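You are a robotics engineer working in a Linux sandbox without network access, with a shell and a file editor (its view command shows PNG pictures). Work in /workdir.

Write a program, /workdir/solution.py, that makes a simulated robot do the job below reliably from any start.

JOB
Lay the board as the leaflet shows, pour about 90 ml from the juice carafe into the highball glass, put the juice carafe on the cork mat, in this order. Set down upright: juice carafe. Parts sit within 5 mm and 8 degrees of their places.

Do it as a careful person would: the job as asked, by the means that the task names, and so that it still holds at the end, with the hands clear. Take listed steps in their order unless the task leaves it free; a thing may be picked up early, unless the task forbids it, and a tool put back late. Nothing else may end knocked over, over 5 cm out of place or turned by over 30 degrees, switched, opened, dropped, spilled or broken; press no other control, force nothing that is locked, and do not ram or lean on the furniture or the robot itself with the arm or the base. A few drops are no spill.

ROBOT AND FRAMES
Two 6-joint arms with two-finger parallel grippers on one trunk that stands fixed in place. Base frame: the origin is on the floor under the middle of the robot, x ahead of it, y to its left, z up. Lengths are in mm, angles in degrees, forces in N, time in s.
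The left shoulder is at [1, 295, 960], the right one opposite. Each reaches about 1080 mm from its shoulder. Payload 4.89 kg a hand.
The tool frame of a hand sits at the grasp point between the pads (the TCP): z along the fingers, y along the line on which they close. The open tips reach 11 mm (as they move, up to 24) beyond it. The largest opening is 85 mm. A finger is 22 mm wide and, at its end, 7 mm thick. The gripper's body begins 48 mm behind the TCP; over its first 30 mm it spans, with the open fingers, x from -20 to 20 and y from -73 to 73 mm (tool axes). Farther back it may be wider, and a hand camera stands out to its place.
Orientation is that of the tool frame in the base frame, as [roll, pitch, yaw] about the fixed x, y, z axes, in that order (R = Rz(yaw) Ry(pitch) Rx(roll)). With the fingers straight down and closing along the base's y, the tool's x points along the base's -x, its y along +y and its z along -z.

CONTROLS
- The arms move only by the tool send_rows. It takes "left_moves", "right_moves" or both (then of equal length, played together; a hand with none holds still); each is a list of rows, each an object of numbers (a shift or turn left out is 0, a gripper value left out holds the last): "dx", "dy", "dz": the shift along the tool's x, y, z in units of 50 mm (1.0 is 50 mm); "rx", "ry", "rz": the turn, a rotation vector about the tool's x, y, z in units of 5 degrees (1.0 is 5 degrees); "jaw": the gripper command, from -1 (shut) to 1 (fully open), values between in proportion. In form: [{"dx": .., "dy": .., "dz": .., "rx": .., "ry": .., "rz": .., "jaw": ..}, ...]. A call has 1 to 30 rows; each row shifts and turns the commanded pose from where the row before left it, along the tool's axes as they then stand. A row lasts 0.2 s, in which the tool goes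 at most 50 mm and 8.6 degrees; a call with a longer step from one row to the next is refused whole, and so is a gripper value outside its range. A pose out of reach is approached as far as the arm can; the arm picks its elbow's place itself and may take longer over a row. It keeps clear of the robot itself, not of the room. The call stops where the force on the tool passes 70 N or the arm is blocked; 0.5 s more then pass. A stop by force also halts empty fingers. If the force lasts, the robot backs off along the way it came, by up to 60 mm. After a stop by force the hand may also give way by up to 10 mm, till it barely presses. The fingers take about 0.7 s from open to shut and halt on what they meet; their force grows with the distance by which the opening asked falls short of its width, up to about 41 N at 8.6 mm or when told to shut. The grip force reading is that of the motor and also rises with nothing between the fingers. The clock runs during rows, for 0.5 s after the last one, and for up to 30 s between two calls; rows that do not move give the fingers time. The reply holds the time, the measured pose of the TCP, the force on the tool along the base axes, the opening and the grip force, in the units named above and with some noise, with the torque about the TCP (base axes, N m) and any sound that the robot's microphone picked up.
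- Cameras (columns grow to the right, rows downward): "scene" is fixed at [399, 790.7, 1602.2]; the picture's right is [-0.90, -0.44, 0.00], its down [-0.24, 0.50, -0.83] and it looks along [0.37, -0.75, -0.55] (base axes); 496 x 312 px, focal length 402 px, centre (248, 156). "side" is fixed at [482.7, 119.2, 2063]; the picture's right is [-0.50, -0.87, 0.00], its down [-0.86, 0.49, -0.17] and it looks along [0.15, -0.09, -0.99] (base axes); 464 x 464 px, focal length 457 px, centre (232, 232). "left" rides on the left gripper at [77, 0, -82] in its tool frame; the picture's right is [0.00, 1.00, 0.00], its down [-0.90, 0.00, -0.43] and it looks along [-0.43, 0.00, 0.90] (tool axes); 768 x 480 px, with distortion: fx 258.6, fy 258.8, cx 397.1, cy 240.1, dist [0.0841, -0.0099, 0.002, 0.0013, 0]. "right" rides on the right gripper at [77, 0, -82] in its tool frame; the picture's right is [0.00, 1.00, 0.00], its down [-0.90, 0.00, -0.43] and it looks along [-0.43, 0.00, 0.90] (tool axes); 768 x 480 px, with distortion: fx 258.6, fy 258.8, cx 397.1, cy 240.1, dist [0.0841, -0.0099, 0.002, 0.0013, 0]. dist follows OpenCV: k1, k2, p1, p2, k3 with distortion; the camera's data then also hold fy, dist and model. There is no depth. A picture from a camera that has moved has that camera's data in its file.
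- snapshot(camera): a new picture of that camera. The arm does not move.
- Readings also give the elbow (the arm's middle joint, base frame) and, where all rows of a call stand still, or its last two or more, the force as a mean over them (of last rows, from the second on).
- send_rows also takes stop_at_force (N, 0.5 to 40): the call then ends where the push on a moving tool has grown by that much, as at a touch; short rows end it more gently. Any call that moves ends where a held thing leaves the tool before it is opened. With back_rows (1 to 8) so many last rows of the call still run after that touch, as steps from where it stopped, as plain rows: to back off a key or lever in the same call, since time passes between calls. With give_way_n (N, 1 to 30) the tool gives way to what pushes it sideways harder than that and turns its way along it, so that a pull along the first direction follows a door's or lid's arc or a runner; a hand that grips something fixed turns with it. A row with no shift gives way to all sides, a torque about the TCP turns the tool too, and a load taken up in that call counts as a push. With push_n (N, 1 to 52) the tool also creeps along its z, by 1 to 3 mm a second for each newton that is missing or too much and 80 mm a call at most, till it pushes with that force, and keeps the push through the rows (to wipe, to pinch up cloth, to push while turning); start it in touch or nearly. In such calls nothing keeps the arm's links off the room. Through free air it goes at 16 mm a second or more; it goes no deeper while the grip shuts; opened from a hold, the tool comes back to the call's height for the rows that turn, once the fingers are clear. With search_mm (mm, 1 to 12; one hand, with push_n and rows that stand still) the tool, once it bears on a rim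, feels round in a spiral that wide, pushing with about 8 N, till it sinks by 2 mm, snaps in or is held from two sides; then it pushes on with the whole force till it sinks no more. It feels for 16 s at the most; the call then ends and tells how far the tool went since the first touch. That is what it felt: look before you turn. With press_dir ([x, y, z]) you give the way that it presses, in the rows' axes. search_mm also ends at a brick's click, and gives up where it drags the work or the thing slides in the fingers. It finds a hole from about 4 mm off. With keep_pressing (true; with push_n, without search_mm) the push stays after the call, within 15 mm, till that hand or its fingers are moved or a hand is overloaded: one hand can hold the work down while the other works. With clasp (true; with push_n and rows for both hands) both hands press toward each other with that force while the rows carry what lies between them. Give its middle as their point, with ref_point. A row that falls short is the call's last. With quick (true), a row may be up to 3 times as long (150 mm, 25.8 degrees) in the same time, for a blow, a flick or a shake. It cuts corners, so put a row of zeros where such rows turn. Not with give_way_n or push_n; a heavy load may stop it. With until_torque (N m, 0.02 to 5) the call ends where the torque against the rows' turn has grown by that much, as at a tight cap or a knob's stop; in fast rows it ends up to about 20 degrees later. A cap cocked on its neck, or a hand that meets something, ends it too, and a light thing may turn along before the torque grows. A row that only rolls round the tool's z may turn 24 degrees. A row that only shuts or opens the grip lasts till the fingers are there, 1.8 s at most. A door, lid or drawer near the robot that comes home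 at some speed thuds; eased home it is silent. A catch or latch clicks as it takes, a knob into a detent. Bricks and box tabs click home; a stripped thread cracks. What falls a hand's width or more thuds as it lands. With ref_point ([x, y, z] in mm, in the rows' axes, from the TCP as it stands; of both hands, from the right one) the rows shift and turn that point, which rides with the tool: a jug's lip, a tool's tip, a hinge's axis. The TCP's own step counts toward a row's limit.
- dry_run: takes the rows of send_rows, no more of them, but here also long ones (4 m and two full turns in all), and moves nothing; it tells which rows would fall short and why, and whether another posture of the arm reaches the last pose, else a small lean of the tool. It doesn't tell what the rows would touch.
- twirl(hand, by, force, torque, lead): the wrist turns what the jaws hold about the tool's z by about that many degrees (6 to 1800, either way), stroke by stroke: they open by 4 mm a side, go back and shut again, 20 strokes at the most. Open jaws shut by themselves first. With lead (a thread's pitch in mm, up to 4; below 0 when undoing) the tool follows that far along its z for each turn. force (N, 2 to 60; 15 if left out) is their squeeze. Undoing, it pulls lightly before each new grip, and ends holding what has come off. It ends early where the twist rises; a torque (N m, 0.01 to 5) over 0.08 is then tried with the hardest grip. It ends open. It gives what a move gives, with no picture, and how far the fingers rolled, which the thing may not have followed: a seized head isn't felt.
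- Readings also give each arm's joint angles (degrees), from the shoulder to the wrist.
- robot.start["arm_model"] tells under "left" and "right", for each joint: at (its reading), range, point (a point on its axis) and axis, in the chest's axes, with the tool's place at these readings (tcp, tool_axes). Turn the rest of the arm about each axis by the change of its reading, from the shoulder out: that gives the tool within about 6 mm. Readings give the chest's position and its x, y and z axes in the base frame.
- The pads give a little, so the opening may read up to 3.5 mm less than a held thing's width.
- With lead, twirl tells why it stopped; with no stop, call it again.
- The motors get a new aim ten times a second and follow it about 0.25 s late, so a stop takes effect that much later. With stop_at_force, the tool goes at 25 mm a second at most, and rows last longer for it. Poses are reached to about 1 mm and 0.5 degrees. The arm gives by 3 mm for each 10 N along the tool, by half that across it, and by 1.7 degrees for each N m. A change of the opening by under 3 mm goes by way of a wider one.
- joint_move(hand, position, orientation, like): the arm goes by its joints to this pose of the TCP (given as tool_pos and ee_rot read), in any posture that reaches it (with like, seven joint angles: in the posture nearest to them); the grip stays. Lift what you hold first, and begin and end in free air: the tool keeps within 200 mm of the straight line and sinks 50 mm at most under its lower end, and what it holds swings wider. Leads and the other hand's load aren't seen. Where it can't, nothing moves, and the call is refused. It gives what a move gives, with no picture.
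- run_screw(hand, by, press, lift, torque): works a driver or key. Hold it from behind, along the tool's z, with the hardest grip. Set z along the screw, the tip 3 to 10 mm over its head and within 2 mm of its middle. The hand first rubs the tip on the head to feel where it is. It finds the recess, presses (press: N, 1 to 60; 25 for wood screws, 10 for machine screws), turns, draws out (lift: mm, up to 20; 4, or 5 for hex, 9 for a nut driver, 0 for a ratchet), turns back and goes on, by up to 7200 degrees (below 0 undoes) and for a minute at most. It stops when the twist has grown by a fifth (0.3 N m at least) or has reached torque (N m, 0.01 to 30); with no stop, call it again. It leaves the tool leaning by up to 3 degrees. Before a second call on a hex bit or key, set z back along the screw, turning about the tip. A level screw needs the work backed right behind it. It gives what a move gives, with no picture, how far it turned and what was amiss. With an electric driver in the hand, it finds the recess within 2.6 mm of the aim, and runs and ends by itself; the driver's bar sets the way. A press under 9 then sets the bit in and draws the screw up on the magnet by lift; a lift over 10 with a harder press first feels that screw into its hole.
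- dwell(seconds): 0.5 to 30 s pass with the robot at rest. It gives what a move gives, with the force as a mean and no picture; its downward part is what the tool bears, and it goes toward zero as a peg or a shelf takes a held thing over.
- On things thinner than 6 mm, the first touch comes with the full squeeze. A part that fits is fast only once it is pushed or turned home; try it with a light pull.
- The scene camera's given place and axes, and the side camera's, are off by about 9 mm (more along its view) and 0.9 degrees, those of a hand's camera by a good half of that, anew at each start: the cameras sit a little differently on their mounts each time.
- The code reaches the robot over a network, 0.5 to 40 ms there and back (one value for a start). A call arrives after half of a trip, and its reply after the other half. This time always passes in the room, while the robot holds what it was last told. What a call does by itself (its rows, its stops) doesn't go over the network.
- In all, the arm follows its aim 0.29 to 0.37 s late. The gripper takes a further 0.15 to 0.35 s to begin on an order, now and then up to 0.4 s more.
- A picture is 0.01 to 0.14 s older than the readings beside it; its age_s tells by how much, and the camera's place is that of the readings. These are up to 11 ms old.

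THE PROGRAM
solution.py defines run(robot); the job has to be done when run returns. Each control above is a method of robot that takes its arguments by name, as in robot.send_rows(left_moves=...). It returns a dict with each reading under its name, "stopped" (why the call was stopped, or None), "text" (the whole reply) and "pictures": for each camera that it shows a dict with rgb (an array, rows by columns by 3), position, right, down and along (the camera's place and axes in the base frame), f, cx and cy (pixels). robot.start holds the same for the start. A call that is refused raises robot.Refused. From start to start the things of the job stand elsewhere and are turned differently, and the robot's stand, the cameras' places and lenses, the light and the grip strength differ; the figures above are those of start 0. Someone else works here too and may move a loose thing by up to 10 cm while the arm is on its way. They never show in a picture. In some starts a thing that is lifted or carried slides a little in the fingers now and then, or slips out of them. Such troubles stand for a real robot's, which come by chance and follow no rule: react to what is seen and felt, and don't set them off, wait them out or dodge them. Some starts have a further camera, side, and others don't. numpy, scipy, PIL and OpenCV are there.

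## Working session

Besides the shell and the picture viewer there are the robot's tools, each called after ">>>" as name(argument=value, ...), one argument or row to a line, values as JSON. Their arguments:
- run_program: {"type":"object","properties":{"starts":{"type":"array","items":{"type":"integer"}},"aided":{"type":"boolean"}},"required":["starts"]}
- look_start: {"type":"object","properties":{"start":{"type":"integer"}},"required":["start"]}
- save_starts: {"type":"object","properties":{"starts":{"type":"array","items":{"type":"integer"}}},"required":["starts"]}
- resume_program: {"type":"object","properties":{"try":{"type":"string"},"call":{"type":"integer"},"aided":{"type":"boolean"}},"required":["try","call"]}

Start 0 reads:
time: 0.0
left_tool_pos: [366.9, 126.1, 1341.7]
left_ee_rot: [180.0, 0.0, 180.0]
left_ft_force: [0.1, -0.1, 0.1]
left_wrist_torque: [0.03, 0.01, 0.03]
left_width: 85.0
left_gripper_force: 0.0
left_joint angles: [25.4, -4.6, 0.0, 63.9, 59.3, 90.0, 25.4]
left_elbow: [26.1, 428.8, 1382.9]
right_tool_pos: [355.4, -155.6, 1377.9]
right_ee_rot: [-180.0, 0.0, 180.0]
right_ft_force: [0.3, -0.2, -0.4]
right_wrist_torque: [-0.01, 0.02, 0.02]
right_width: 84.8
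right_gripper_force: 0.0
right_joint angles: [22.1, -5.3, 0.0, 58.1, 52.8, 90.0, 22.1]
right_elbow: [21.2, -427.5, 1386.1]
chest position: [-0.1, -0.1, 959.9]
chest axes: [[1.0, -0.0002, 0.0], [0.0002, 1.0, 0.0], [0.0, 0.0, 1.0]]
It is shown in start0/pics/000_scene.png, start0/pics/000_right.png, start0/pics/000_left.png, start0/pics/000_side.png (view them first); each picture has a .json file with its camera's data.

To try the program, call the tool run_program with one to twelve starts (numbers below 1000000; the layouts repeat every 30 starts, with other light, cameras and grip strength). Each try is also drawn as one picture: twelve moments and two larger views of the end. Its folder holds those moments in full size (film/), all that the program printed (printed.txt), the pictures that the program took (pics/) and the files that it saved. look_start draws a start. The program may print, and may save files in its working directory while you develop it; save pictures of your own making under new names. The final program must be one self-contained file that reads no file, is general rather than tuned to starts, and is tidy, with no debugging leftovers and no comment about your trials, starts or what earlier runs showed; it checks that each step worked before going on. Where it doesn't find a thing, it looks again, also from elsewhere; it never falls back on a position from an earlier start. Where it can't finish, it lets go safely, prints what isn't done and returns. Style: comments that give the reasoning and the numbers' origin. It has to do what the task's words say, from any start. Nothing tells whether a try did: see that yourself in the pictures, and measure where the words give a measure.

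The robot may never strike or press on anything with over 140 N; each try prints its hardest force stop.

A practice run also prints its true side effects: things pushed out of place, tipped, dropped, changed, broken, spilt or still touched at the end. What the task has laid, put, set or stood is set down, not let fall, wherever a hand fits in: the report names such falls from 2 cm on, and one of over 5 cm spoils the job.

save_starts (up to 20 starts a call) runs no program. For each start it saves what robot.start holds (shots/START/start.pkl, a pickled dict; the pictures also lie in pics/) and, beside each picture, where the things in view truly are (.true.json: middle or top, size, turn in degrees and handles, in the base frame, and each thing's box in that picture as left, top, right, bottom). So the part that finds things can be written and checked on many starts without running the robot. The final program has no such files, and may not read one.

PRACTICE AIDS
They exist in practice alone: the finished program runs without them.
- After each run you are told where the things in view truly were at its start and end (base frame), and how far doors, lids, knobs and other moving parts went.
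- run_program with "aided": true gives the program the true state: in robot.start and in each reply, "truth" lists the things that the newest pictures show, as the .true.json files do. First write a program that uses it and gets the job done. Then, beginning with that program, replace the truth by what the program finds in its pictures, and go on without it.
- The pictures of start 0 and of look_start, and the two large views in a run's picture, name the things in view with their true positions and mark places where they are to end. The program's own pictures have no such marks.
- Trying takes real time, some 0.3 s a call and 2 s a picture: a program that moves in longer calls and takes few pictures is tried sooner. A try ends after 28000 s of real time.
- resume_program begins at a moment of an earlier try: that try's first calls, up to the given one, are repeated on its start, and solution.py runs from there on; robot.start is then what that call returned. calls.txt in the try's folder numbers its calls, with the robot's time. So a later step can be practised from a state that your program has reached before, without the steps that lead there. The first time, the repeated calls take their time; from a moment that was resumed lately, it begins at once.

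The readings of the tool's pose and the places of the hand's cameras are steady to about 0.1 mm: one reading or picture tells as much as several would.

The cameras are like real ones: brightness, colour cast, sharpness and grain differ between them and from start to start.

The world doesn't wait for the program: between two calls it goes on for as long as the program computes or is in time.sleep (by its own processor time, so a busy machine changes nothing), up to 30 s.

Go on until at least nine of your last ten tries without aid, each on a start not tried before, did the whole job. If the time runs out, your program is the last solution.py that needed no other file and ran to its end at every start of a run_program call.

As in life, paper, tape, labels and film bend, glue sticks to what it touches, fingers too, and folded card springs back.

```bash
cd /workdir; ls -laR . | head -50; cat start0/pics/*.json; nproc; free -g
```

```text
.:
total 16
drwxr-xr-x  4 agent agent 4096 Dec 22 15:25 .
drwxr-xr-x 22 root  root  4096 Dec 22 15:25 ..
drwxr-xr-x  2 agent agent 4096 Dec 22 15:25 pics
drwxr-xr-x  3 agent agent 4096 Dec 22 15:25 start0

./pics:
total 8
drwxr-xr-x 2 agent agent 4096 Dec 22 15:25 .
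drwxr-xr-x 4 agent agent 4096 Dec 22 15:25 ..

./start0:
total 12
drwxr-xr-x 3 agent agent 4096 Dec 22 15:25 .
drwxr-xr-x 4 agent agent 4096 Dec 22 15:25 ..
drwxr-xr-x 2 agent agent 4096 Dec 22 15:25 pics

./start0/pics:
total 1408
drwxr-xr-x 2 agent agent   4096 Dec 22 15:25 .
drwxr-xr-x 3 agent agent   4096 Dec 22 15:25 ..
-rw-r--r-- 1 agent agent    266 Jan  1  1970 000_left.json
-rw-r--r-- 1 agent agent 412323 Jan  1  1970 000_left.png
-rw-r--r-- 1 agent agent    271 Jan  1  1970 000_right.json
-rw-r--r-- 1 agent agent 418190 Jan  1  1970 000_right.png
-rw-r--r-- 1 agent agent    197 Jan  1  1970 000_scene.json
-rw-r--r-- 1 agent agent 247486 Jan  1  1970 000_scene.png
-rw-r--r-- 1 agent agent    197 Jan  1  1970 000_side.json
-rw-r--r-- 1 agent agent 329322 Jan  1  1970 000_side.png
{"position": [290.6, 124.1, 1422.8], "right": [-0.0007, 1.0, 0.0006], "down": [0.9028, 0.0004, 0.43], "along": [0.43, 0.0009, -0.9028], "f": 258.6, "cx": 397.1, "cy": 240.1, "fy": 258.8, "dist": [0.0841, -0.0099, 0.002, 0.0013, 0], "model": "radial", "age_s": 0.048}{"position": [279.0, -156.2, 1458.7], "right": [-0.0004, 1.0, 0.0005], "down": [0.9028, 0.0002, 0.4302], "along": [0.4302, 0.0006, -0.9028], "f": 258.6, "cx": 397.1, "cy": 240.1, "fy": 258.8, "dist": [0.0841, -0.0099, 0.002, 0.0013, 0], "model": "radial", "age_s": 0.035}{"position": [399.0, 790.7, 1602.2], "right": [-0.8989, -0.4382, 0.0], "down": [-0.2415, 0.4954, -0.8344], "along": [0.3656, -0.7501, -0.5511], "f": 402.3, "cx": 248.0, "cy": 156.0, "age_s": 0.027}{"position": [482.7, 119.2, 2063.0], "right": [-0.4955, -0.8686, 0.0], "down": [-0.8556, 0.4882, -0.1721], "along": [0.1495, -0.0853, -0.9851], "f": 456.8, "cx": 232.0, "cy": 232.0, "age_s": 0.033}2
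               total        used        free      shared  buff/cache   available
Mem:               3           0           3           0           0           3
Swap:              0           0           0
```

View /workdir/start0/pics/000_scene.png

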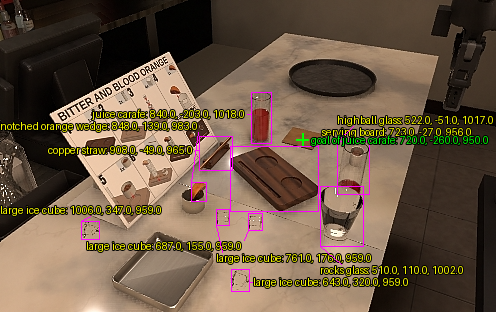

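View /workdir/start0/pics/000_right.png

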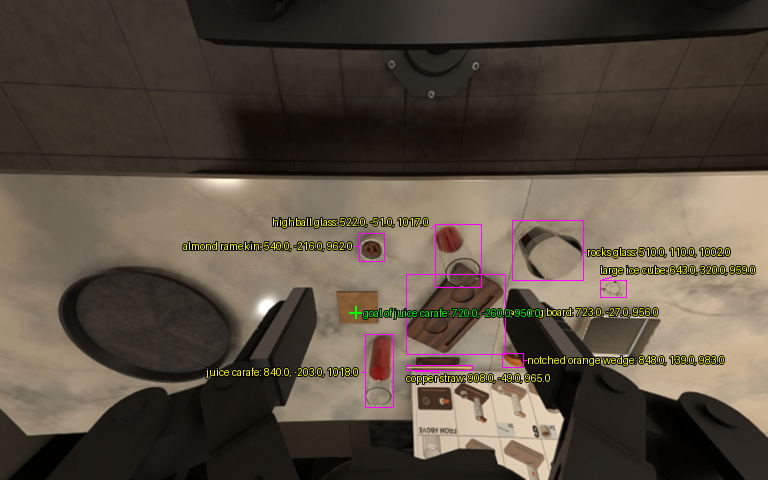

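View /workdir/start0/pics/000_left.png

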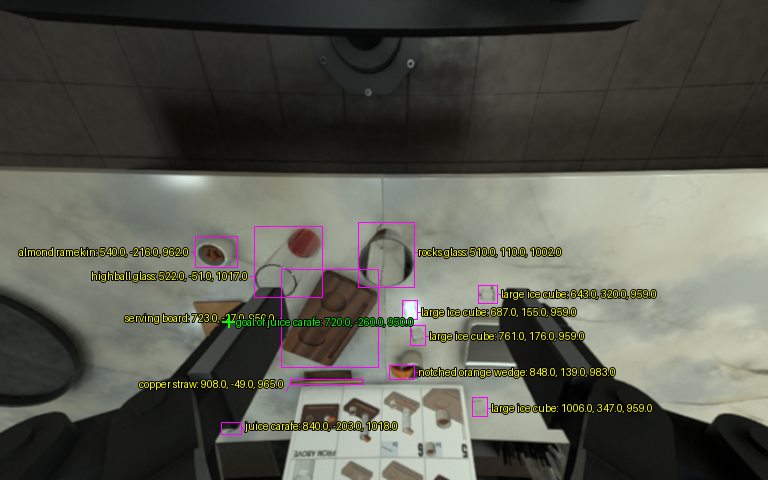

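View /workdir/start0/pics/000_side.png

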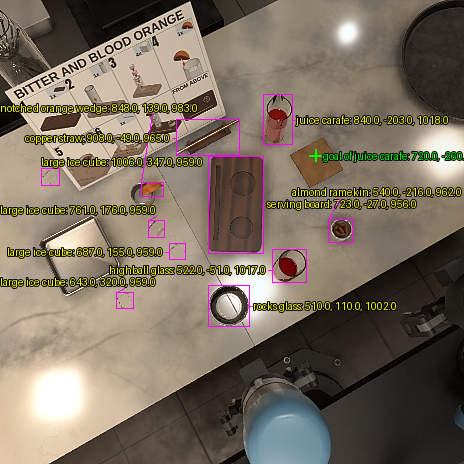

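>>> save_starts(
  starts=[0,1,2,3,4,5,6,7,8,9,10,11,12,13,14,15,16,17,18,19],
)

```text
shots/0: start.pkl, pics/000_scene.true.json, pics/000_right.true.json, pics/000_left.true.json, pics/000_side.true.json
shots/1: start.pkl, pics/000_scene.true.json, pics/000_right.true.json, pics/000_left.true.json, pics/000_side.true.json
shots/2: start.pkl, pics/000_scene.true.json, pics/000_right.true.json, pics/000_left.true.json, pics/000_side.true.json
shots/3: start.pkl, pics/000_scene.true.json, pics/000_right.true.json, pics/000_left.true.json, pics/000_side.true.json
shots/4: start.pkl, pics/000_scene.true.json, pics/000_right.true.json, pics/000_left.true.json, pics/000_side.true.json
shots/5: start.pkl, pics/000_scene.true.json, pics/000_right.true.json, pics/000_left.true.json, pics/000_side.true.json
shots/6: start.pkl, pics/000_scene.true.json, pics/000_right.true.json, pics/000_left.true.json, pics/000_side.true.json
shots/7: start.pkl, pics/000_scene.true.json, pics/000_right.true.json, pics/000_left.true.json, pics/000_side.true.json
shots/8: start.pkl, pics/000_scene.true.json, pics/000_right.true.json, pics/000_left.true.json, pics/000_side.true.json
shots/9: start.pkl, pics/000_scene.true.json, pics/000_right.true.json, pics/000_left.true.json, pics/000_side.true.json
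shots/10: start.pkl, pics/000_scene.true.json, pics/000_right.true.json, pics/000_left.true.json, pics/000_side.true.json
shots/11: start.pkl, pics/000_scene.true.json, pics/000_right.true.json, pics/000_left.true.json, pics/000_side.true.json
shots/12: start.pkl, pics/000_scene.true.json, pics/000_right.true.json, pics/000_left.true.json, pics/000_side.true.json
shots/13: start.pkl, pics/000_scene.true.json, pics/000_right.true.json, pics/000_left.true.json, pics/000_side.true.json
shots/14: start.pkl, pics/000_scene.true.json, pics/000_right.true.json, pics/000_left.true.json, pics/000_side.true.json
shots/15: start.pkl, pics/000_scene.true.json, pics/000_right.true.json, pics/000_left.true.json, pics/000_side.true.json
shots/16: start.pkl, pics/000_scene.true.json, pics/000_right.true.json, pics/000_left.true.json, pics/000_side.true.json
shots/17: start.pkl, pics/000_scene.true.json, pics/000_right.true.json, pics/000_left.true.json, pics/000_side.true.json
shots/18: start.pkl, pics/000_scene.true.json, pics/000_right.true.json, pics/000_left.true.json, pics/000_side.true.json
shots/19: start.pkl, pics/000_scene.true.json, pics/000_right.true.json, pics/000_left.true.json, pics/000_side.true.json
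```

```bash
cd /workdir; ls -R shots/0; cat shots/0/pics/*side*.true.json; python3 -c "
import pickle
d=pickle.load(open('shots/0/start.pkl','rb'))
for k,v in d.items():
    if k!='pictures': print(k,v)
print({k:{a:b for a,b in v.items() if a!='rgb'} for k,v in d['pictures'].items()})
"; python3 -V; pip list 2>/dev/null
```

```text
shots/0:
pics
start.pkl

shots/0/pics:
000_left.json
000_left.png
000_left.true.json
000_right.json
000_right.png
000_right.true.json
000_scene.json
000_scene.png
000_scene.true.json
000_side.json
000_side.png
000_side.true.json
{"time_s": 0.0, "things": [{"name": "serving board", "centre": [723.0, -27.0, 956.0], "size": [240.0, 130.0, 22.0], "yaw": 149.0, "tilt": 0, "foot_top_z": [945.0, 967.0], "box": [208, 156, 263, 253]}, {"name": "highball glass", "centre": [522.0, -51.0, 1017.0], "size": [59.0, 59.0, 145.0], "yaw": 94.0, "tilt": 0, "foot_top_z": [945.0, 1090.0], "box": [272, 249, 306, 282]}, {"name": "large ice cube", "centre": [687.0, 155.0, 959.0], "size": [28.0, 28.0, 28.0], "yaw": -164.0, "tilt": 0, "foot_top_z": [945.0, 973.0], "box": [169, 243, 185, 259]}, {"name": "large ice cube", "centre": [1006.0, 347.0, 959.0], "size": [28.0, 28.0, 28.0], "yaw": 108.0, "tilt": 0, "foot_top_z": [945.0, 973.0], "box": [41, 168, 59, 185]}, {"name": "large ice cube", "centre": [643.0, 320.0, 959.0], "size": [28.0, 28.0, 28.0], "yaw": 91.0, "tilt": 0, "foot_top_z": [945.0, 973.0], "box": [116, 292, 133, 308]}, {"name": "large ice cube", "centre": [761.0, 176.0, 959.0], "size": [28.0, 28.0, 28.0], "yaw": 111.0, "tilt": 0, "foot_top_z": [945.0, 973.0], "box": [148, 220, 164, 237]}, {"name": "notched orange wedge", "centre": [848.0, 139.0, 983.0], "size": [58.0, 23.0, 31.0], "yaw": -93.0, "tilt": 0, "foot_top_z": [968.0, 999.0], "box": [141, 182, 163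, 196]}, {"name": "almond ramekin", "centre": [540.0, -216.0, 962.0], "size": [52.0, 52.0, 34.0], "yaw": -157.0, "tilt": 0, "foot_top_z": [945.0, 979.0], "box": [328, 219, 353, 242]}, {"name": "copper straw", "centre": [908.0, -49.0, 965.0], "size": [180.0, 8.0, 8.0], "yaw": -89.0, "tilt": 0, "foot_top_z": [961.0, 969.0], "box": [176, 119, 239, 155]}, {"name": "juice carafe", "centre": [840.0, -203.0, 1018.0], "size": [58.0, 58.0, 145.0], "yaw": 65.0, "tilt": 0, "foot_top_z": [945.0, 1090.0], "box": [263, 94, 292, 144]}, {"name": "cork mat", "top": [720.0, -260.0, 950.0], "size": [100.0, 100.0], "yaw": -90.0}, {"name": "rocks glass", "centre": [510.0, 110.0, 1002.0], "size": [89.0, 89.0, 115.0], "yaw": -79.0, "tilt": 0, "foot_top_z": [945.0, 1060.0], "box": [208, 285, 249, 326]}]}stopped None
text time: 0.0
left_tool_pos: [366.9, 126.1, 1341.7]
left_ee_rot: [180.0, 0.0, 180.0]
left_ft_force: [0.1, -0.1, 0.1]
left_wrist_torque: [0.03, 0.01, 0.03]
left_width: 85.0
left_gripper_force: 0.0
left_joint angles: [25.4, -4.6, 0.0, 63.9, 59.3, 90.0, 25.4]
left_elbow: [26.1, 428.8, 1382.9]
right_tool_pos: [355.4, -155.6, 1377.9]
right_ee_rot: [-180.0, 0.0, 180.0]
right_ft_force: [0.3, -0.2, -0.4]
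right_wrist_torque: [-0.01, 0.02, 0.02]
right_width: 84.8
right_gripper_force: 0.0
right_joint angles: [22.1, -5.3, 0.0, 58.1, 52.8, 90.0, 22.1]
right_elbow: [21.2, -427.5, 1386.1]
chest position: [-0.1, -0.1, 959.9]
chest axes: [[1.0, -0.0002, 0.0], [0.0002, 1.0, 0.0], [0.0, 0.0, 1.0]]
time 0.0
left_tool_pos [366.9, 126.1, 1341.7]
left_ee_rot [180.0, 0.0, 180.0]
left_ft_force [0.1, -0.1, 0.1]
left_wrist_torque [0.03, 0.01, 0.03]
left_width 85.0
left_gripper_force 0.0
left_joint angles [25.4, -4.6, 0.0, 63.9, 59.3, 90.0, 25.4]
left_elbow [26.1, 428.8, 1382.9]
right_tool_pos [355.4, -155.6, 1377.9]
right_ee_rot [-180.0, 0.0, 180.0]
right_ft_force [0.3, -0.2, -0.4]
right_wrist_torque [-0.01, 0.02, 0.02]
right_width 84.8
right_gripper_force 0.0
right_joint angles [22.1, -5.3, 0.0, 58.1, 52.8, 90.0, 22.1]
right_elbow [21.2, -427.5, 1386.1]
chest position [-0.1, -0.1, 959.9]
chest axes [[1.0, -0.0002, 0.0], [0.0002, 1.0, 0.0], [0.0, 0.0, 1.0]]
arm_model {'left': {'at': [25.37, -4.57, 0.0, 63.86, 59.29, 89.98, 25.36], 'range': [[-170.0, 170.0], [-95.0, 112.0], [0.0, 0.0], [2.0, 164.0], [-66.0, 273.0], [-170.0, 170.0], [-175.0, 175.0]], 'point': [[60.0, 420.0, 0.0], [0.9, 295.3, 0.0], [0.9, 295.3, 0.0], [26.4, 428.2, 423.6], [330.9, 283.8, 623.9], [276.5, 169.1, 623.9], [366.8, 126.2, 523.9]], 'axis': [[0.0, 0.0, -1.0], [0.4284, 0.9036, 0.0], [0.0, 0.0, 0.0], [0.4284, 0.9036, 0.0], [-0.4284, -0.9036, 0.0], [0.9036, -0.4284, 0.0], [0.0001, 0.0003, 1.0]], 'slides': [False, False, False, False, False, False, False], 'tcp': [366.8, 126.1, 381.8], 'tool_axes': [[-1.0, 0.0002, 0.0001], [0.0002, 1.0, -0.0003], [-0.0001, -0.0003, -1.0]]}, 'right': {'at': [22.08, -5.27, 0.0, 58.07, 52.81, 90.0, 22.09], 'range': [[-170.0, 170.0], [-95.0, 112.0], [0.0, 0.0], [2.0, 164.0], [-66.0, 273.0],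 [-170.0, 170.0], [-175.0, 175.0]], 'point': [[60.0, -420.0, 0.0], [8.1, -292.1, 0.0], [8.1, -292.1, 0.0], [21.2, -428.2, 423.2], [310.6, -310.8, 660.2], [262.8, -193.1, 660.2], [355.5, -155.6, 560.2]], 'axis': [[0.0, 0.0, 1.0], [-0.3758, 0.9267, 0.0], [0.0, 0.0, 0.0], [-0.3758, 0.9267, 0.0], [0.3758, -0.9267, 0.0], [-0.9267, -0.3758, -0.0001], [0.0001, 0.0001, -1.0]], 'slides': [False, False, False, False, False, False, False], 'tcp': [355.5, -155.5, 418.1], 'tool_axes': [[-1.0, 0.0002, -0.0001], [0.0002, 1.0, 0.0001], [0.0001, 0.0001, -1.0]]}}
{'scene': {'position': array([ 399. ,  790.7, 1602.2]), 'right': array([-0.8989, -0.4382,  0.    ]), 'down': array([-0.2415,  0.4954, -0.8344]), 'along': array([ 0.3656, -0.7501, -0.5511]), 'f': 402.3, 'cx': 248.0, 'cy': 156.0, 'age_s': 0.027}, 'right': {'position': array([ 279. , -156.2, 1458.7]), 'right': array([-4.e-04,  1.e+00,  5.e-04]), 'down': array([9.028e-01, 2.000e-04, 4.302e-01]), 'along': array([ 4.302e-01,  6.000e-04, -9.028e-01]), 'f': 258.6, 'cx': 397.1, 'cy': 240.1, 'fy': 258.8, 'dist': array([ 0.0841, -0.0099,  0.002 ,  0.0013,  0.    ]), 'model': 'radial', 'age_s': 0.035}, 'left': {'position': array([ 290.6,  124.1, 1422.8]), 'right': array([-7.e-04,  1.e+00,  6.e-04]), 'down': array([9.028e-01, 4.000e-04, 4.300e-01]), 'along': array([ 4.300e-01,  9.000e-04, -9.028e-01]), 'f': 258.6, 'cx': 397.1, 'cy': 240.1, 'fy': 258.8, 'dist': array([ 0.0841, -0.0099,  0.002 ,  0.0013,  0.    ]), 'model': 'radial', 'age_s': 0.048}, 'side': {'position': array([ 482.7,  119.2, 2063. ]), 'right': array([-0.4955, -0.8686,  0.    ]), 'down': array([-0.8556,  0.4882, -0.1721]), 'along': array([ 0.1495, -0.0853, -0.9851]), 'f': 456.8, 'cx': 232.0, 'cy': 232.0, 'age_s': 0.033}}
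Python 3.13.15
```

>>> save_starts(
  starts=[20,21,22,23,24,25,26,27,28,29],
)

```text
shots/20: start.pkl, pics/000_scene.true.json, pics/000_right.true.json, pics/000_left.true.json, pics/000_side.true.json
shots/21: start.pkl, pics/000_scene.true.json, pics/000_right.true.json, pics/000_left.true.json, pics/000_side.true.json
shots/22: start.pkl, pics/000_scene.true.json, pics/000_right.true.json, pics/000_left.true.json, pics/000_side.true.json
shots/23: start.pkl, pics/000_scene.true.json, pics/000_right.true.json, pics/000_left.true.json, pics/000_side.true.json
shots/24: start.pkl, pics/000_scene.true.json, pics/000_right.true.json, pics/000_left.true.json, pics/000_side.true.json
shots/25: start.pkl, pics/000_scene.true.json, pics/000_right.true.json, pics/000_left.true.json, pics/000_side.true.json
shots/26: start.pkl, pics/000_scene.true.json, pics/000_right.true.json, pics/000_left.true.json, pics/000_side.true.json
shots/27: start.pkl, pics/000_scene.true.json, pics/000_right.true.json, pics/000_left.true.json, pics/000_side.true.json
shots/28: start.pkl, pics/000_scene.true.json, pics/000_right.true.json, pics/000_left.true.json, pics/000_side.true.json
shots/29: start.pkl, pics/000_scene.true.json, pics/000_right.true.json, pics/000_left.true.json, pics/000_side.true.json
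```

```bash
cd /workdir; mkdir -p dev v; cat > dev/truth.py <<'E'
import json,glob,sys
def truth(s):
    out=[]
    for f in sorted(glob.glob(f'/workdir/shots/{s}/pics/*.true.json')):
        for t in json.load(open(f))['things']:
            t=dict(t); t.pop('box',None)
            if t not in out: out.append(t)
    return sorted(out,key=lambda t:t['name'])
if __name__=='__main__':
    for s in map(int,sys.argv[1:]):
        print('==',s)
        for t in truth(s):
            print('  ',t['name'],t.get('centre',t.get('top')),t['size'],t['yaw'],t.get('tilt'),t.get('foot_top_z'),{k:v for k,v in t.items() if k not in('name','centre','top','size','yaw','tilt','foot_top_z')} or '')
E
python3 dev/truth.py 0 1 2 3 4 5 6 7; python3 -c "
import numpy,scipy,cv2,PIL;print(numpy.__version__,scipy.__version__,cv2.__version__,PIL.__version__)
import importlib
for m in ['torch','sklearn','matplotlib','numba','jax','skimage','mujoco']:
    print(m, importlib.util.find_spec(m) is not None)"; which gcc cc g++ clang
```

```text
== 0
   almond ramekin [540.0, -216.0, 962.0] [52.0, 52.0, 34.0] -157.0 0 [945.0, 979.0] 
   copper straw [908.0, -49.0, 965.0] [180.0, 8.0, 8.0] -89.0 0 [961.0, 969.0] 
   cork mat [720.0, -260.0, 950.0] [100.0, 100.0] -90.0 None None 
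   highball glass [522.0, -51.0, 1017.0] [59.0, 59.0, 145.0] 94.0 0 [945.0, 1090.0] 
   juice carafe [840.0, -203.0, 1018.0] [58.0, 58.0, 145.0] 65.0 0 [945.0, 1090.0] 
   large ice cube [687.0, 155.0, 959.0] [28.0, 28.0, 28.0] -164.0 0 [945.0, 973.0] 
   large ice cube [1006.0, 347.0, 959.0] [28.0, 28.0, 28.0] 108.0 0 [945.0, 973.0] 
   large ice cube [643.0, 320.0, 959.0] [28.0, 28.0, 28.0] 91.0 0 [945.0, 973.0] 
   large ice cube [761.0, 176.0, 959.0] [28.0, 28.0, 28.0] 111.0 0 [945.0, 973.0] 
   notched orange wedge [848.0, 139.0, 983.0] [58.0, 23.0, 31.0] -93.0 0 [968.0, 999.0] 
   rocks glass [510.0, 110.0, 1002.0] [89.0, 89.0, 115.0] -79.0 0 [945.0, 1060.0] 
   serving board [723.0, -27.0, 956.0] [240.0, 130.0, 22.0] 149.0 0 [945.0, 967.0] 
== 1
   almond ramekin [589.0, -398.0, 962.0] [52.0, 52.0, 34.0] 164.0 0 [945.0, 979.0] 
   copper straw [865.0, -31.0, 965.0] [180.0, 8.0, 8.0] -85.0 0 [961.0, 969.0] 
   cork mat [720.0, -260.0, 950.0] [100.0, 100.0] -90.0 None None 
   highball glass [542.0, -187.0, 1017.0] [59.0, 59.0, 145.0] 90.0 0 [945.0, 1090.0] 
   juice carafe [741.0, -95.0, 1018.0] [58.0, 58.0, 145.0] -41.0 0 [945.0, 1090.0] 
   large ice cube [982.0, 288.0, 959.0] [28.0, 28.0, 28.0] -131.0 0 [945.0, 973.0] 
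   large ice cube [561.0, 357.0, 959.0] [28.0, 28.0, 28.0] -172.0 0 [945.0, 973.0] 
   large ice cube [737.0, 261.0, 959.0] [28.0, 28.0, 28.0] 86.0 0 [945.0, 973.0] 
   large ice cube [570.0, 270.0, 959.0] [28.0, 28.0, 28.0] 127.0 0 [945.0, 973.0] 
   notched orange wedge [851.0, 170.0, 983.0] [58.0, 23.0, 31.0] -102.0 0 [968.0, 999.0] 
   rocks glass [510.0, 110.0, 1002.0] [89.0, 89.0, 115.0] -79.0 0 [945.0, 1060.0] 
   serving board [713.0, 92.0, 956.0] [240.0, 130.0, 22.0] -101.0 0 [945.0, 967.0] 
== 2
   almond ramekin [808.0, -46.0, 962.0] [52.0, 52.0, 34.0] -128.0 0 [945.0, 979.0] 
   copper straw [803.0, -211.0, 965.0] [180.0, 8.0, 8.0] -53.0 0 [961.0, 969.0] 
   cork mat [720.0, -410.0, 950.0] [100.0, 100.0] -90.0 None None 
   highball glass [532.0, -517.0, 1017.0] [59.0, 59.0, 145.0] 52.0 0 [945.0, 1090.0] 
   juice carafe [634.0, -296.0, 1018.0] [58.0, 58.0, 145.0] -176.0 0 [945.0, 1090.0] 
   large ice cube [767.0, 64.0, 959.0] [28.0, 28.0, 28.0] 153.0 0 [945.0, 973.0] 
   large ice cube [970.0, 142.0, 959.0] [28.0, 28.0, 28.0] -63.0 0 [945.0, 973.0] 
   large ice cube [955.0, 259.0, 959.0] [28.0, 28.0, 28.0] -68.0 0 [945.0, 973.0] 
   large ice cube [761.0, 208.0, 963.0] [28.0, 28.0, 28.0] 114.0 0 [949.0, 977.0] 
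   notched orange wedge [841.0, 92.0, 951.0] [58.0, 23.0, 31.0] 1.0 69 [935.0, 967.0] 
   rocks glass [510.0, -40.0, 1002.0] [89.0, 89.0, 115.0] -79.0 0 [945.0, 1060.0] 
   serving board [663.0, -40.0, 956.0] [240.0, 130.0, 22.0] 91.0 0 [945.0, 967.0] 
== 3
   almond ramekin [888.0, -229.0, 962.0] [52.0, 52.0, 34.0] 123.0 0 [945.0, 979.0] 
   copper straw [890.0, 10.0, 965.0] [180.0, 8.0, 8.0] -81.0 0 [961.0, 969.0] 
   cork mat [720.0, -260.0, 950.0] [100.0, 100.0] -90.0 None None 
   highball glass [555.0, -392.0, 1017.0] [59.0, 59.0, 145.0] 35.0 0 [945.0, 1090.0] 
   juice carafe [607.0, -177.0, 1018.0] [58.0, 58.0, 145.0] 150.0 0 [945.0, 1090.0] 
   large ice cube [967.0, 211.0, 959.0] [28.0, 28.0, 28.0] 144.0 0 [945.0, 973.0] 
   large ice cube [748.0, 241.0, 959.0] [28.0, 28.0, 28.0] 55.0 0 [945.0, 973.0] 
   large ice cube [740.0, 164.0, 959.0] [28.0, 28.0, 28.0] 100.0 0 [945.0, 973.0] 
   large ice cube [655.0, 401.0, 959.0] [28.0, 28.0, 28.0] 64.0 0 [945.0, 973.0] 
   notched orange wedge [832.0, 139.0, 983.0] [58.0, 23.0, 31.0] -104.0 0 [968.0, 999.0] 
   rocks glass [510.0, 110.0, 1002.0] [89.0, 89.0, 115.0] -79.0 0 [945.0, 1060.0] 
   serving board [714.0, 6.0, 956.0] [240.0, 130.0, 22.0] -179.0 0 [945.0, 967.0] 
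== 4
   almond ramekin [634.0, -154.0, 962.0] [52.0, 52.0, 34.0] -177.0 0 [945.0, 979.0] 
   copper straw [890.0, 30.0, 965.0] [180.0, 8.0, 8.0] -90.0 0 [961.0, 969.0] 
   cork mat [720.0, -260.0, 950.0] [100.0, 100.0] -90.0 None None 
   highball glass [475.0, -174.0, 1017.0] [59.0, 59.0, 145.0] 15.0 0 [945.0, 1090.0] 
   juice carafe [757.0, -122.0, 1018.0] [58.0, 58.0, 145.0] 71.0 0 [945.0, 1090.0] 
   large ice cube [707.0, 177.0, 959.0] [28.0, 28.0, 28.0] -125.0 0 [945.0, 973.0] 
   large ice cube [849.0, 248.0, 959.0] [28.0, 28.0, 28.0] 92.0 0 [945.0, 973.0] 
   large ice cube [719.0, 236.0, 959.0] [28.0, 28.0, 28.0] -23.0 0 [945.0, 973.0] 
   large ice cube [608.0, 313.0, 959.0] [28.0, 28.0, 28.0] -47.0 0 [945.0, 973.0] 
   notched orange wedge [833.0, 159.0, 951.0] [58.0, 23.0, 31.0] -111.0 69 [935.0, 967.0] 
   rocks glass [510.0, 110.0, 1002.0] [89.0, 89.0, 115.0] -79.0 0 [945.0, 1060.0] 
   serving board [727.0, 25.0, 956.0] [240.0, 130.0, 22.0] -168.0 0 [945.0, 967.0] 
== 5
   almond ramekin [509.0, -239.0, 962.0] [52.0, 52.0, 34.0] -96.0 0 [945.0, 979.0] 
   copper straw [917.0, 60.0, 965.0] [180.0, 8.0, 8.0] -86.0 0 [961.0, 969.0] 
   cork mat [720.0, -260.0, 950.0] [100.0, 100.0] -90.0 None None 
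   highball glass [630.0, -26.0, 1017.0] [59.0, 59.0, 145.0] -112.0 0 [945.0, 1090.0] 
   juice carafe [606.0, -128.0, 1018.0] [58.0, 58.0, 145.0] -53.0 0 [945.0, 1090.0] 
   large ice cube [756.0, 227.0, 959.0] [28.0, 28.0, 28.0] 48.0 0 [945.0, 973.0] 
   large ice cube [544.0, 213.0, 959.0] [28.0, 28.0, 28.0] 130.0 0 [945.0, 973.0] 
   large ice cube [634.0, 298.0, 959.0] [28.0, 28.0, 28.0] -88.0 0 [945.0, 973.0] 
   large ice cube [638.0, 214.0, 959.0] [28.0, 28.0, 28.0] 49.0 0 [945.0, 973.0] 
   notched orange wedge [858.0, 172.0, 983.0] [58.0, 23.0, 31.0] -79.0 0 [968.0, 999.0] 
   rocks glass [510.0, 110.0, 1002.0] [89.0, 89.0, 115.0] -79.0 0 [945.0, 1060.0] 
   serving board [770.0, -12.0, 956.0] [240.0, 130.0, 22.0] -99.0 0 [945.0, 967.0] 
== 6
   almond ramekin [572.0, -259.0, 962.0] [52.0, 52.0, 34.0] -180.0 0 [945.0, 979.0] 
   copper straw [861.0, -93.0, 965.0] [180.0, 8.0, 8.0] -93.0 0 [961.0, 969.0] 
   cork mat [720.0, -310.0, 950.0] [100.0, 100.0] -90.0 None None 
   highball glass [477.0, -128.0, 1017.0] [59.0, 59.0, 145.0] -147.0 0 [945.0, 1090.0] 
   juice carafe [582.0, -105.0, 1018.0] [58.0, 58.0, 145.0] -63.0 0 [945.0, 1090.0] 
   large ice cube [559.0, 273.0, 959.0] [28.0, 28.0, 28.0] -145.0 0 [945.0, 973.0] 
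   large ice cube [674.0, 145.0, 959.0] [28.0, 28.0, 28.0] -3.0 0 [945.0, 973.0] 
   large ice cube [593.0, 210.0, 959.0] [28.0, 28.0, 28.0] 128.0 0 [945.0, 973.0] 
   large ice cube [984.0, 274.0, 959.0] [28.0, 28.0, 28.0] -133.0 0 [945.0, 973.0] 
   notched orange wedge [894.0, 179.0, 951.0] [58.0, 23.0, 31.0] 93.0 69 [935.0, 967.0] 
   rocks glass [510.0, 60.0, 1002.0] [89.0, 89.0, 115.0] -79.0 0 [945.0, 1060.0] 
   serving board [735.0, -76.0, 956.0] [240.0, 130.0, 22.0] -79.0 0 [945.0, 967.0] 
== 7
   almond ramekin [873.0, -417.0, 962.0] [52.0, 52.0, 34.0] 6.0 0 [945.0, 979.0] 
   copper straw [882.0, -117.0, 965.0] [180.0, 8.0, 8.0] -98.0 0 [961.0, 969.0] 
   cork mat [720.0, -410.0, 950.0] [100.0, 100.0] -90.0 None None 
   highball glass [508.0, -516.0, 1017.0] [59.0, 59.0, 145.0] -80.0 0 [945.0, 1090.0] 
   juice carafe [574.0, -306.0, 1018.0] [58.0, 58.0, 145.0] 151.0 0 [945.0, 1090.0] 
   large ice cube [626.0, 42.0, 959.0] [28.0, 28.0, 28.0] -49.0 0 [945.0, 973.0] 
   large ice cube [735.0, 72.0, 959.0] [28.0, 28.0, 28.0] -158.0 0 [945.0, 973.0] 
   large ice cube [841.0, 94.0, 959.0] [28.0, 28.0, 28.0] -75.0 0 [945.0, 973.0] 
   large ice cube [498.0, -219.0, 959.0] [28.0, 28.0, 28.0] 157.0 0 [945.0, 973.0] 
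   notched orange wedge [818.0, 3.0, 983.0] [58.0, 23.0, 31.0] -60.0 0 [968.0, 999.0] 
   rocks glass [510.0, -40.0, 1002.0] [89.0, 89.0, 115.0] -79.0 0 [945.0, 1060.0] 
   serving board [772.0, -196.0, 956.0] [240.0, 130.0, 22.0] -90.0 0 [945.0, 967.0] 
2.3.5 1.16.1 4.12.0 12.3.0
torch False
sklearn False
matplotlib False
numba False
jax False
skimage False
mujoco Truewhich: no gcc in (/usr/local/sbin:/usr/local/bin:/usr/sbin:/usr/bin:/sbin:/bin)
which: no cc in (/usr/local/sbin:/usr/local/bin:/usr/sbin:/usr/bin:/sbin:/bin)
which: no g++ in (/usr/local/sbin:/usr/local/bin:/usr/sbin:/usr/bin:/sbin:/bin)
which: no clang in (/usr/local/sbin:/usr/local/bin:/usr/sbin:/usr/bin:/sbin:/bin)
```

```bash
cd /workdir; python3 - <<'E'
import sys; sys.path.insert(0,'dev')
from truth import truth
for s in range(30):
    T=truth(s); o=[]
    for t in T:
        c=t.get('centre',t.get('top'))
        n={'almond ramekin':'ram','copper straw':'str','cork mat':'mat','highball glass':'HB','juice carafe':'car','large ice cube':'i','notched orange wedge':'wed','rocks glass':'rg','serving board':'B'}.get(t['name'],t['name'])
        x=f"{n}({c[0]:.0f},{c[1]:.0f}"
        if n in('wed','str','B'): x+=f",z{c[2]:.0f},y{t['yaw']:.0f},t{t['tilt']}"
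        if n=='i' and c[2]!=959: x+=f",z{c[2]}"
        o.append(x+')')
    print(s,' '.join(o))
print({(t['name'],tuple(t['size'])) for s in range(30) for t in truth(s)})
import cv2,numpy as np,pickle
for k in range(0,30,12):
    ims=[]
    for s in range(k,k+12):
        if s<30:
            d=pickle.load(open(f'shots/{s}/start.pkl','rb'))
            im=d['pictures']['side']['rgb'][:,:,::-1].copy(); im=cv2.resize(im,(464,464))
            cv2.putText(im,str(s),(5,450),0,1,(0,255,0),2)
        else: im=np.zeros((464,464,3),np.uint8)
        ims.append(im)
    cv2.imwrite(f'v/side{k}.png',np.vstack([np.hstack(ims[i:i+4]) for i in (0,4,8)]))
E
```

```text
0 ram(540,-216) str(908,-49,z965,y-89,t0) mat(720,-260) HB(522,-51) car(840,-203) i(687,155) i(1006,347) i(643,320) i(761,176) wed(848,139,z983,y-93,t0) rg(510,110) B(723,-27,z956,y149,t0)
1 ram(589,-398) str(865,-31,z965,y-85,t0) mat(720,-260) HB(542,-187) car(741,-95) i(982,288) i(561,357) i(737,261) i(570,270) wed(851,170,z983,y-102,t0) rg(510,110) B(713,92,z956,y-101,t0)
2 ram(808,-46) str(803,-211,z965,y-53,t0) mat(720,-410) HB(532,-517) car(634,-296) i(767,64) i(970,142) i(955,259) i(761,208,z963.0) wed(841,92,z951,y1,t69) rg(510,-40) B(663,-40,z956,y91,t0)
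3 ram(888,-229) str(890,10,z965,y-81,t0) mat(720,-260) HB(555,-392) car(607,-177) i(967,211) i(748,241) i(740,164) i(655,401) wed(832,139,z983,y-104,t0) rg(510,110) B(714,6,z956,y-179,t0)
4 ram(634,-154) str(890,30,z965,y-90,t0) mat(720,-260) HB(475,-174) car(757,-122) i(707,177) i(849,248) i(719,236) i(608,313) wed(833,159,z951,y-111,t69) rg(510,110) B(727,25,z956,y-168,t0)
5 ram(509,-239) str(917,60,z965,y-86,t0) mat(720,-260) HB(630,-26) car(606,-128) i(756,227) i(544,213) i(634,298) i(638,214) wed(858,172,z983,y-79,t0) rg(510,110) B(770,-12,z956,y-99,t0)
6 ram(572,-259) str(861,-93,z965,y-93,t0) mat(720,-310) HB(477,-128) car(582,-105) i(559,273) i(674,145) i(593,210) i(984,274) wed(894,179,z951,y93,t69) rg(510,60) B(735,-76,z956,y-79,t0)
7 ram(873,-417) str(882,-117,z965,y-98,t0) mat(720,-410) HB(508,-516) car(574,-306) i(626,42) i(735,72) i(841,94) i(498,-219) wed(818,3,z983,y-60,t0) rg(510,-40) B(772,-196,z956,y-90,t0)
8 ram(703,-148) str(853,-18,z965,y-99,t0) mat(720,-260) HB(457,-182) car(833,-198) i(653,259) i(681,140) i(915,106) i(887,245) wed(789,123,z983,y-59,t0) rg(510,110) B(686,-32,z956,y179,t0)
9 ram(568,-215) str(894,-55,z965,y-72,t0) mat(720,-360) HB(555,-328) car(884,-220) i(820,303,z963.0) i(656,120) i(813,252,z963.0) i(643,271) wed(791,64,z983,y-118,t0) rg(510,10) B(723,-136,z956,y-77,t0)
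10 ram(536,-186) str(882,-84,z965,y-87,t0) mat(720,-260) HB(539,-308) car(842,-276) i(763,135) i(682,152) i(667,218) i(722,405,z963.0) wed(846,190,z983,y-111,t0) rg(510,110) B(734,-45,z956,y-70,t0)
11 ram(452,-80) str(896,-2,z965,y-76,t0) mat(720,-260) HB(565,-230) car(598,-23) i(743,224) i(496,274) i(656,281) i(522,-10) wed(881,208,z960,y-47,t0) rg(510,110) B(752,2,z956,y-96,t0)
12 ram(487,-169) str(879,-83,z965,y-104,t0) mat(720,-360) HB(561,-276) car(731,-222) i(596,268) i(847,238,z963.0) i(938,215) i(521,103) wed(818,58,z983,y-86,t0) B(704,-60,z956,y174,t0)
13 ram(469,-111) str(903,182,z965,y-82,t0) mat(720,-160) HB(607,-81) car(887,-117) i(673,272) i(914,476,z963.0) i(611,215) i(654,488) wed(815,224,z960,y49,t0) rg(510,210) B(723,106,z956,y-177,t0)
14 ram(592,-436) str(880,-6,z965,y-92,t0) mat(720,-360) HB(489,-199) car(933,-376) i(826,136) i(660,190) i(620,284) i(640,96) wed(758,76,z983,y-100,t0) rg(510,10) B(765,-103,z956,y-82,t0)
15 ram(526,-138) str(890,-38,z965,y-103,t0) mat(720,-360) HB(544,-356) car(946,-322) i(590,245) i(652,112) i(720,104) i(614,177) wed(795,61,z983,y-85,t0) rg(510,10) B(723,-119,z956,y-55,t0)
16 ram(659,222) str(718,624,z965,y-53,t0) mat(764,325) HB(514,271) car(521,396) i(436,353) i(581,778) i(400,584) i(240,678) wed(516,724,z983,y-23,t0) rg(354,438) B(610,519,z956,y-49,t0)
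17 ram(638,13) str(899,-7,z965,y-92,t0) mat(720,-260) HB(523,-218) car(603,-129) i(768,183) i(515,3) i(644,146) i(550,198) wed(872,213,z983,y-89,t0) rg(510,110) B(770,-6,z956,y-97,t0)
18 ram(545,-281) str(859,5,z965,y-77,t0) mat(720,-260) HB(694,-390) car(547,-185) i(635,181) i(909,293) i(675,376,z963.0) i(767,367,z963.0) wed(838,184,z983,y-101,t0) rg(510,110) B(719,-12,z956,y-89,t0)
19 ram(530,-111) str(880,35,z965,y-92,t0) mat(720,-260) HB(615,-257) car(822,-121) i(721,262) i(861,310,z963.0) i(704,385) i(650,233) wed(893,172,z951,y48,t69) rg(510,110) B(732,58,z956,y-93,t0)
20 ram(630,-122) str(889,-9,z965,y-94,t0) mat(720,-260) HB(487,-307) car(533,-160) i(590,218) i(666,185) i(745,177) i(910,304) wed(827,190,z983,y-97,t0) rg(510,110) B(722,35,z956,y15,t0)
21 ram(550,-221) str(833,-107,z965,y-83,t0) mat(720,-360) HB(582,-361) car(697,-254) i(822,306,z963.0) i(922,179) i(1033,250) i(648,167) wed(845,92,z983,y127,t0) rg(510,10) B(718,-23,z956,y-85,t0)
22 ram(897,-480) str(874,-141,z965,y-87,t0) mat(720,-460) HB(537,-400) car(555,-298) i(678,-76) i(725,23) i(620,-60) i(880,9) wed(805,-83,z983,y-92,t0) rg(510,-90) B(751,-262,z956,y-77,t0)
23 ram(511,-189) str(905,-59,z965,y-88,t0) mat(720,-260) HB(511,-278) car(892,-264) i(908,360) i(666,196) i(884,231) i(594,223) wed(719,219,z951,y78,t69) rg(510,110) B(730,4,z956,y66,t0)
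24 ram(636,-136) str(839,-94,z965,y-81,t0) mat(720,-260) HB(472,-249) car(583,-285) i(773,347,z963.0) i(529,291) i(713,372) i(819,245) wed(851,161,z951,y-52,t69) rg(510,110) B(703,94,z956,y-96,t0)
25 ram(610,-264) str(886,-187,z965,y-106,t0) mat(720,-360) HB(520,-283) car(777,-261) i(697,217,z963.0) i(734,87) i(631,-1) i(881,227) wed(881,140,z983,y-120,t0) rg(510,10) B(752,-79,z956,y-86,t0)
26 ram(481,45) str(907,86,z965,y-89,t0) mat(720,-160) HB(597,-180) car(567,106) i(749,293) i(687,303) i(595,214) i(917,380) wed(844,264,z960,y150,t0) rg(510,210) B(773,125,z956,y-91,t0)
27 ram(579,-322) str(860,-232,z965,y-117,t0) mat(720,-410) HB(467,-370) car(747,-512) i(786,247,z963.0) i(657,0) i(792,-22) i(906,219) wed(862,49,z951,y61,t69) rg(510,-40) B(715,-200,z956,y93,t0)
28 ram(856,-288) str(911,-20,z965,y-90,t0) mat(720,-260) HB(533,-295) car(821,-143) i(637,219) i(901,190) i(569,254) i(707,229) wed(801,57,z983,y-72,t0) rg(510,110) B(674,-44,z956,y89,t0)
29 ram(567,-54) str(884,17,z965,y-101,t0) mat(720,-260) HB(600,-242) car(855,-294) i(835,347) i(710,212) i(611,147) i(777,373) wed(791,163,z983,y-115,t0) rg(510,110) B(724,-27,z956,y109,t0)
{('copper straw', (180.0, 8.0, 8.0)), ('highball glass', (59.0, 59.0, 145.0)), ('juice carafe', (58.0, 58.0, 145.0)), ('almond ramekin', (52.0, 52.0, 34.0)), ('rocks glass', (89.0, 89.0, 115.0)), ('serving board', (240.0, 130.0, 22.0)), ('notched orange wedge', (58.0, 23.0, 31.0)), ('cork mat', (100.0, 100.0)), ('large ice cube', (28.0, 28.0, 28.0))}
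```

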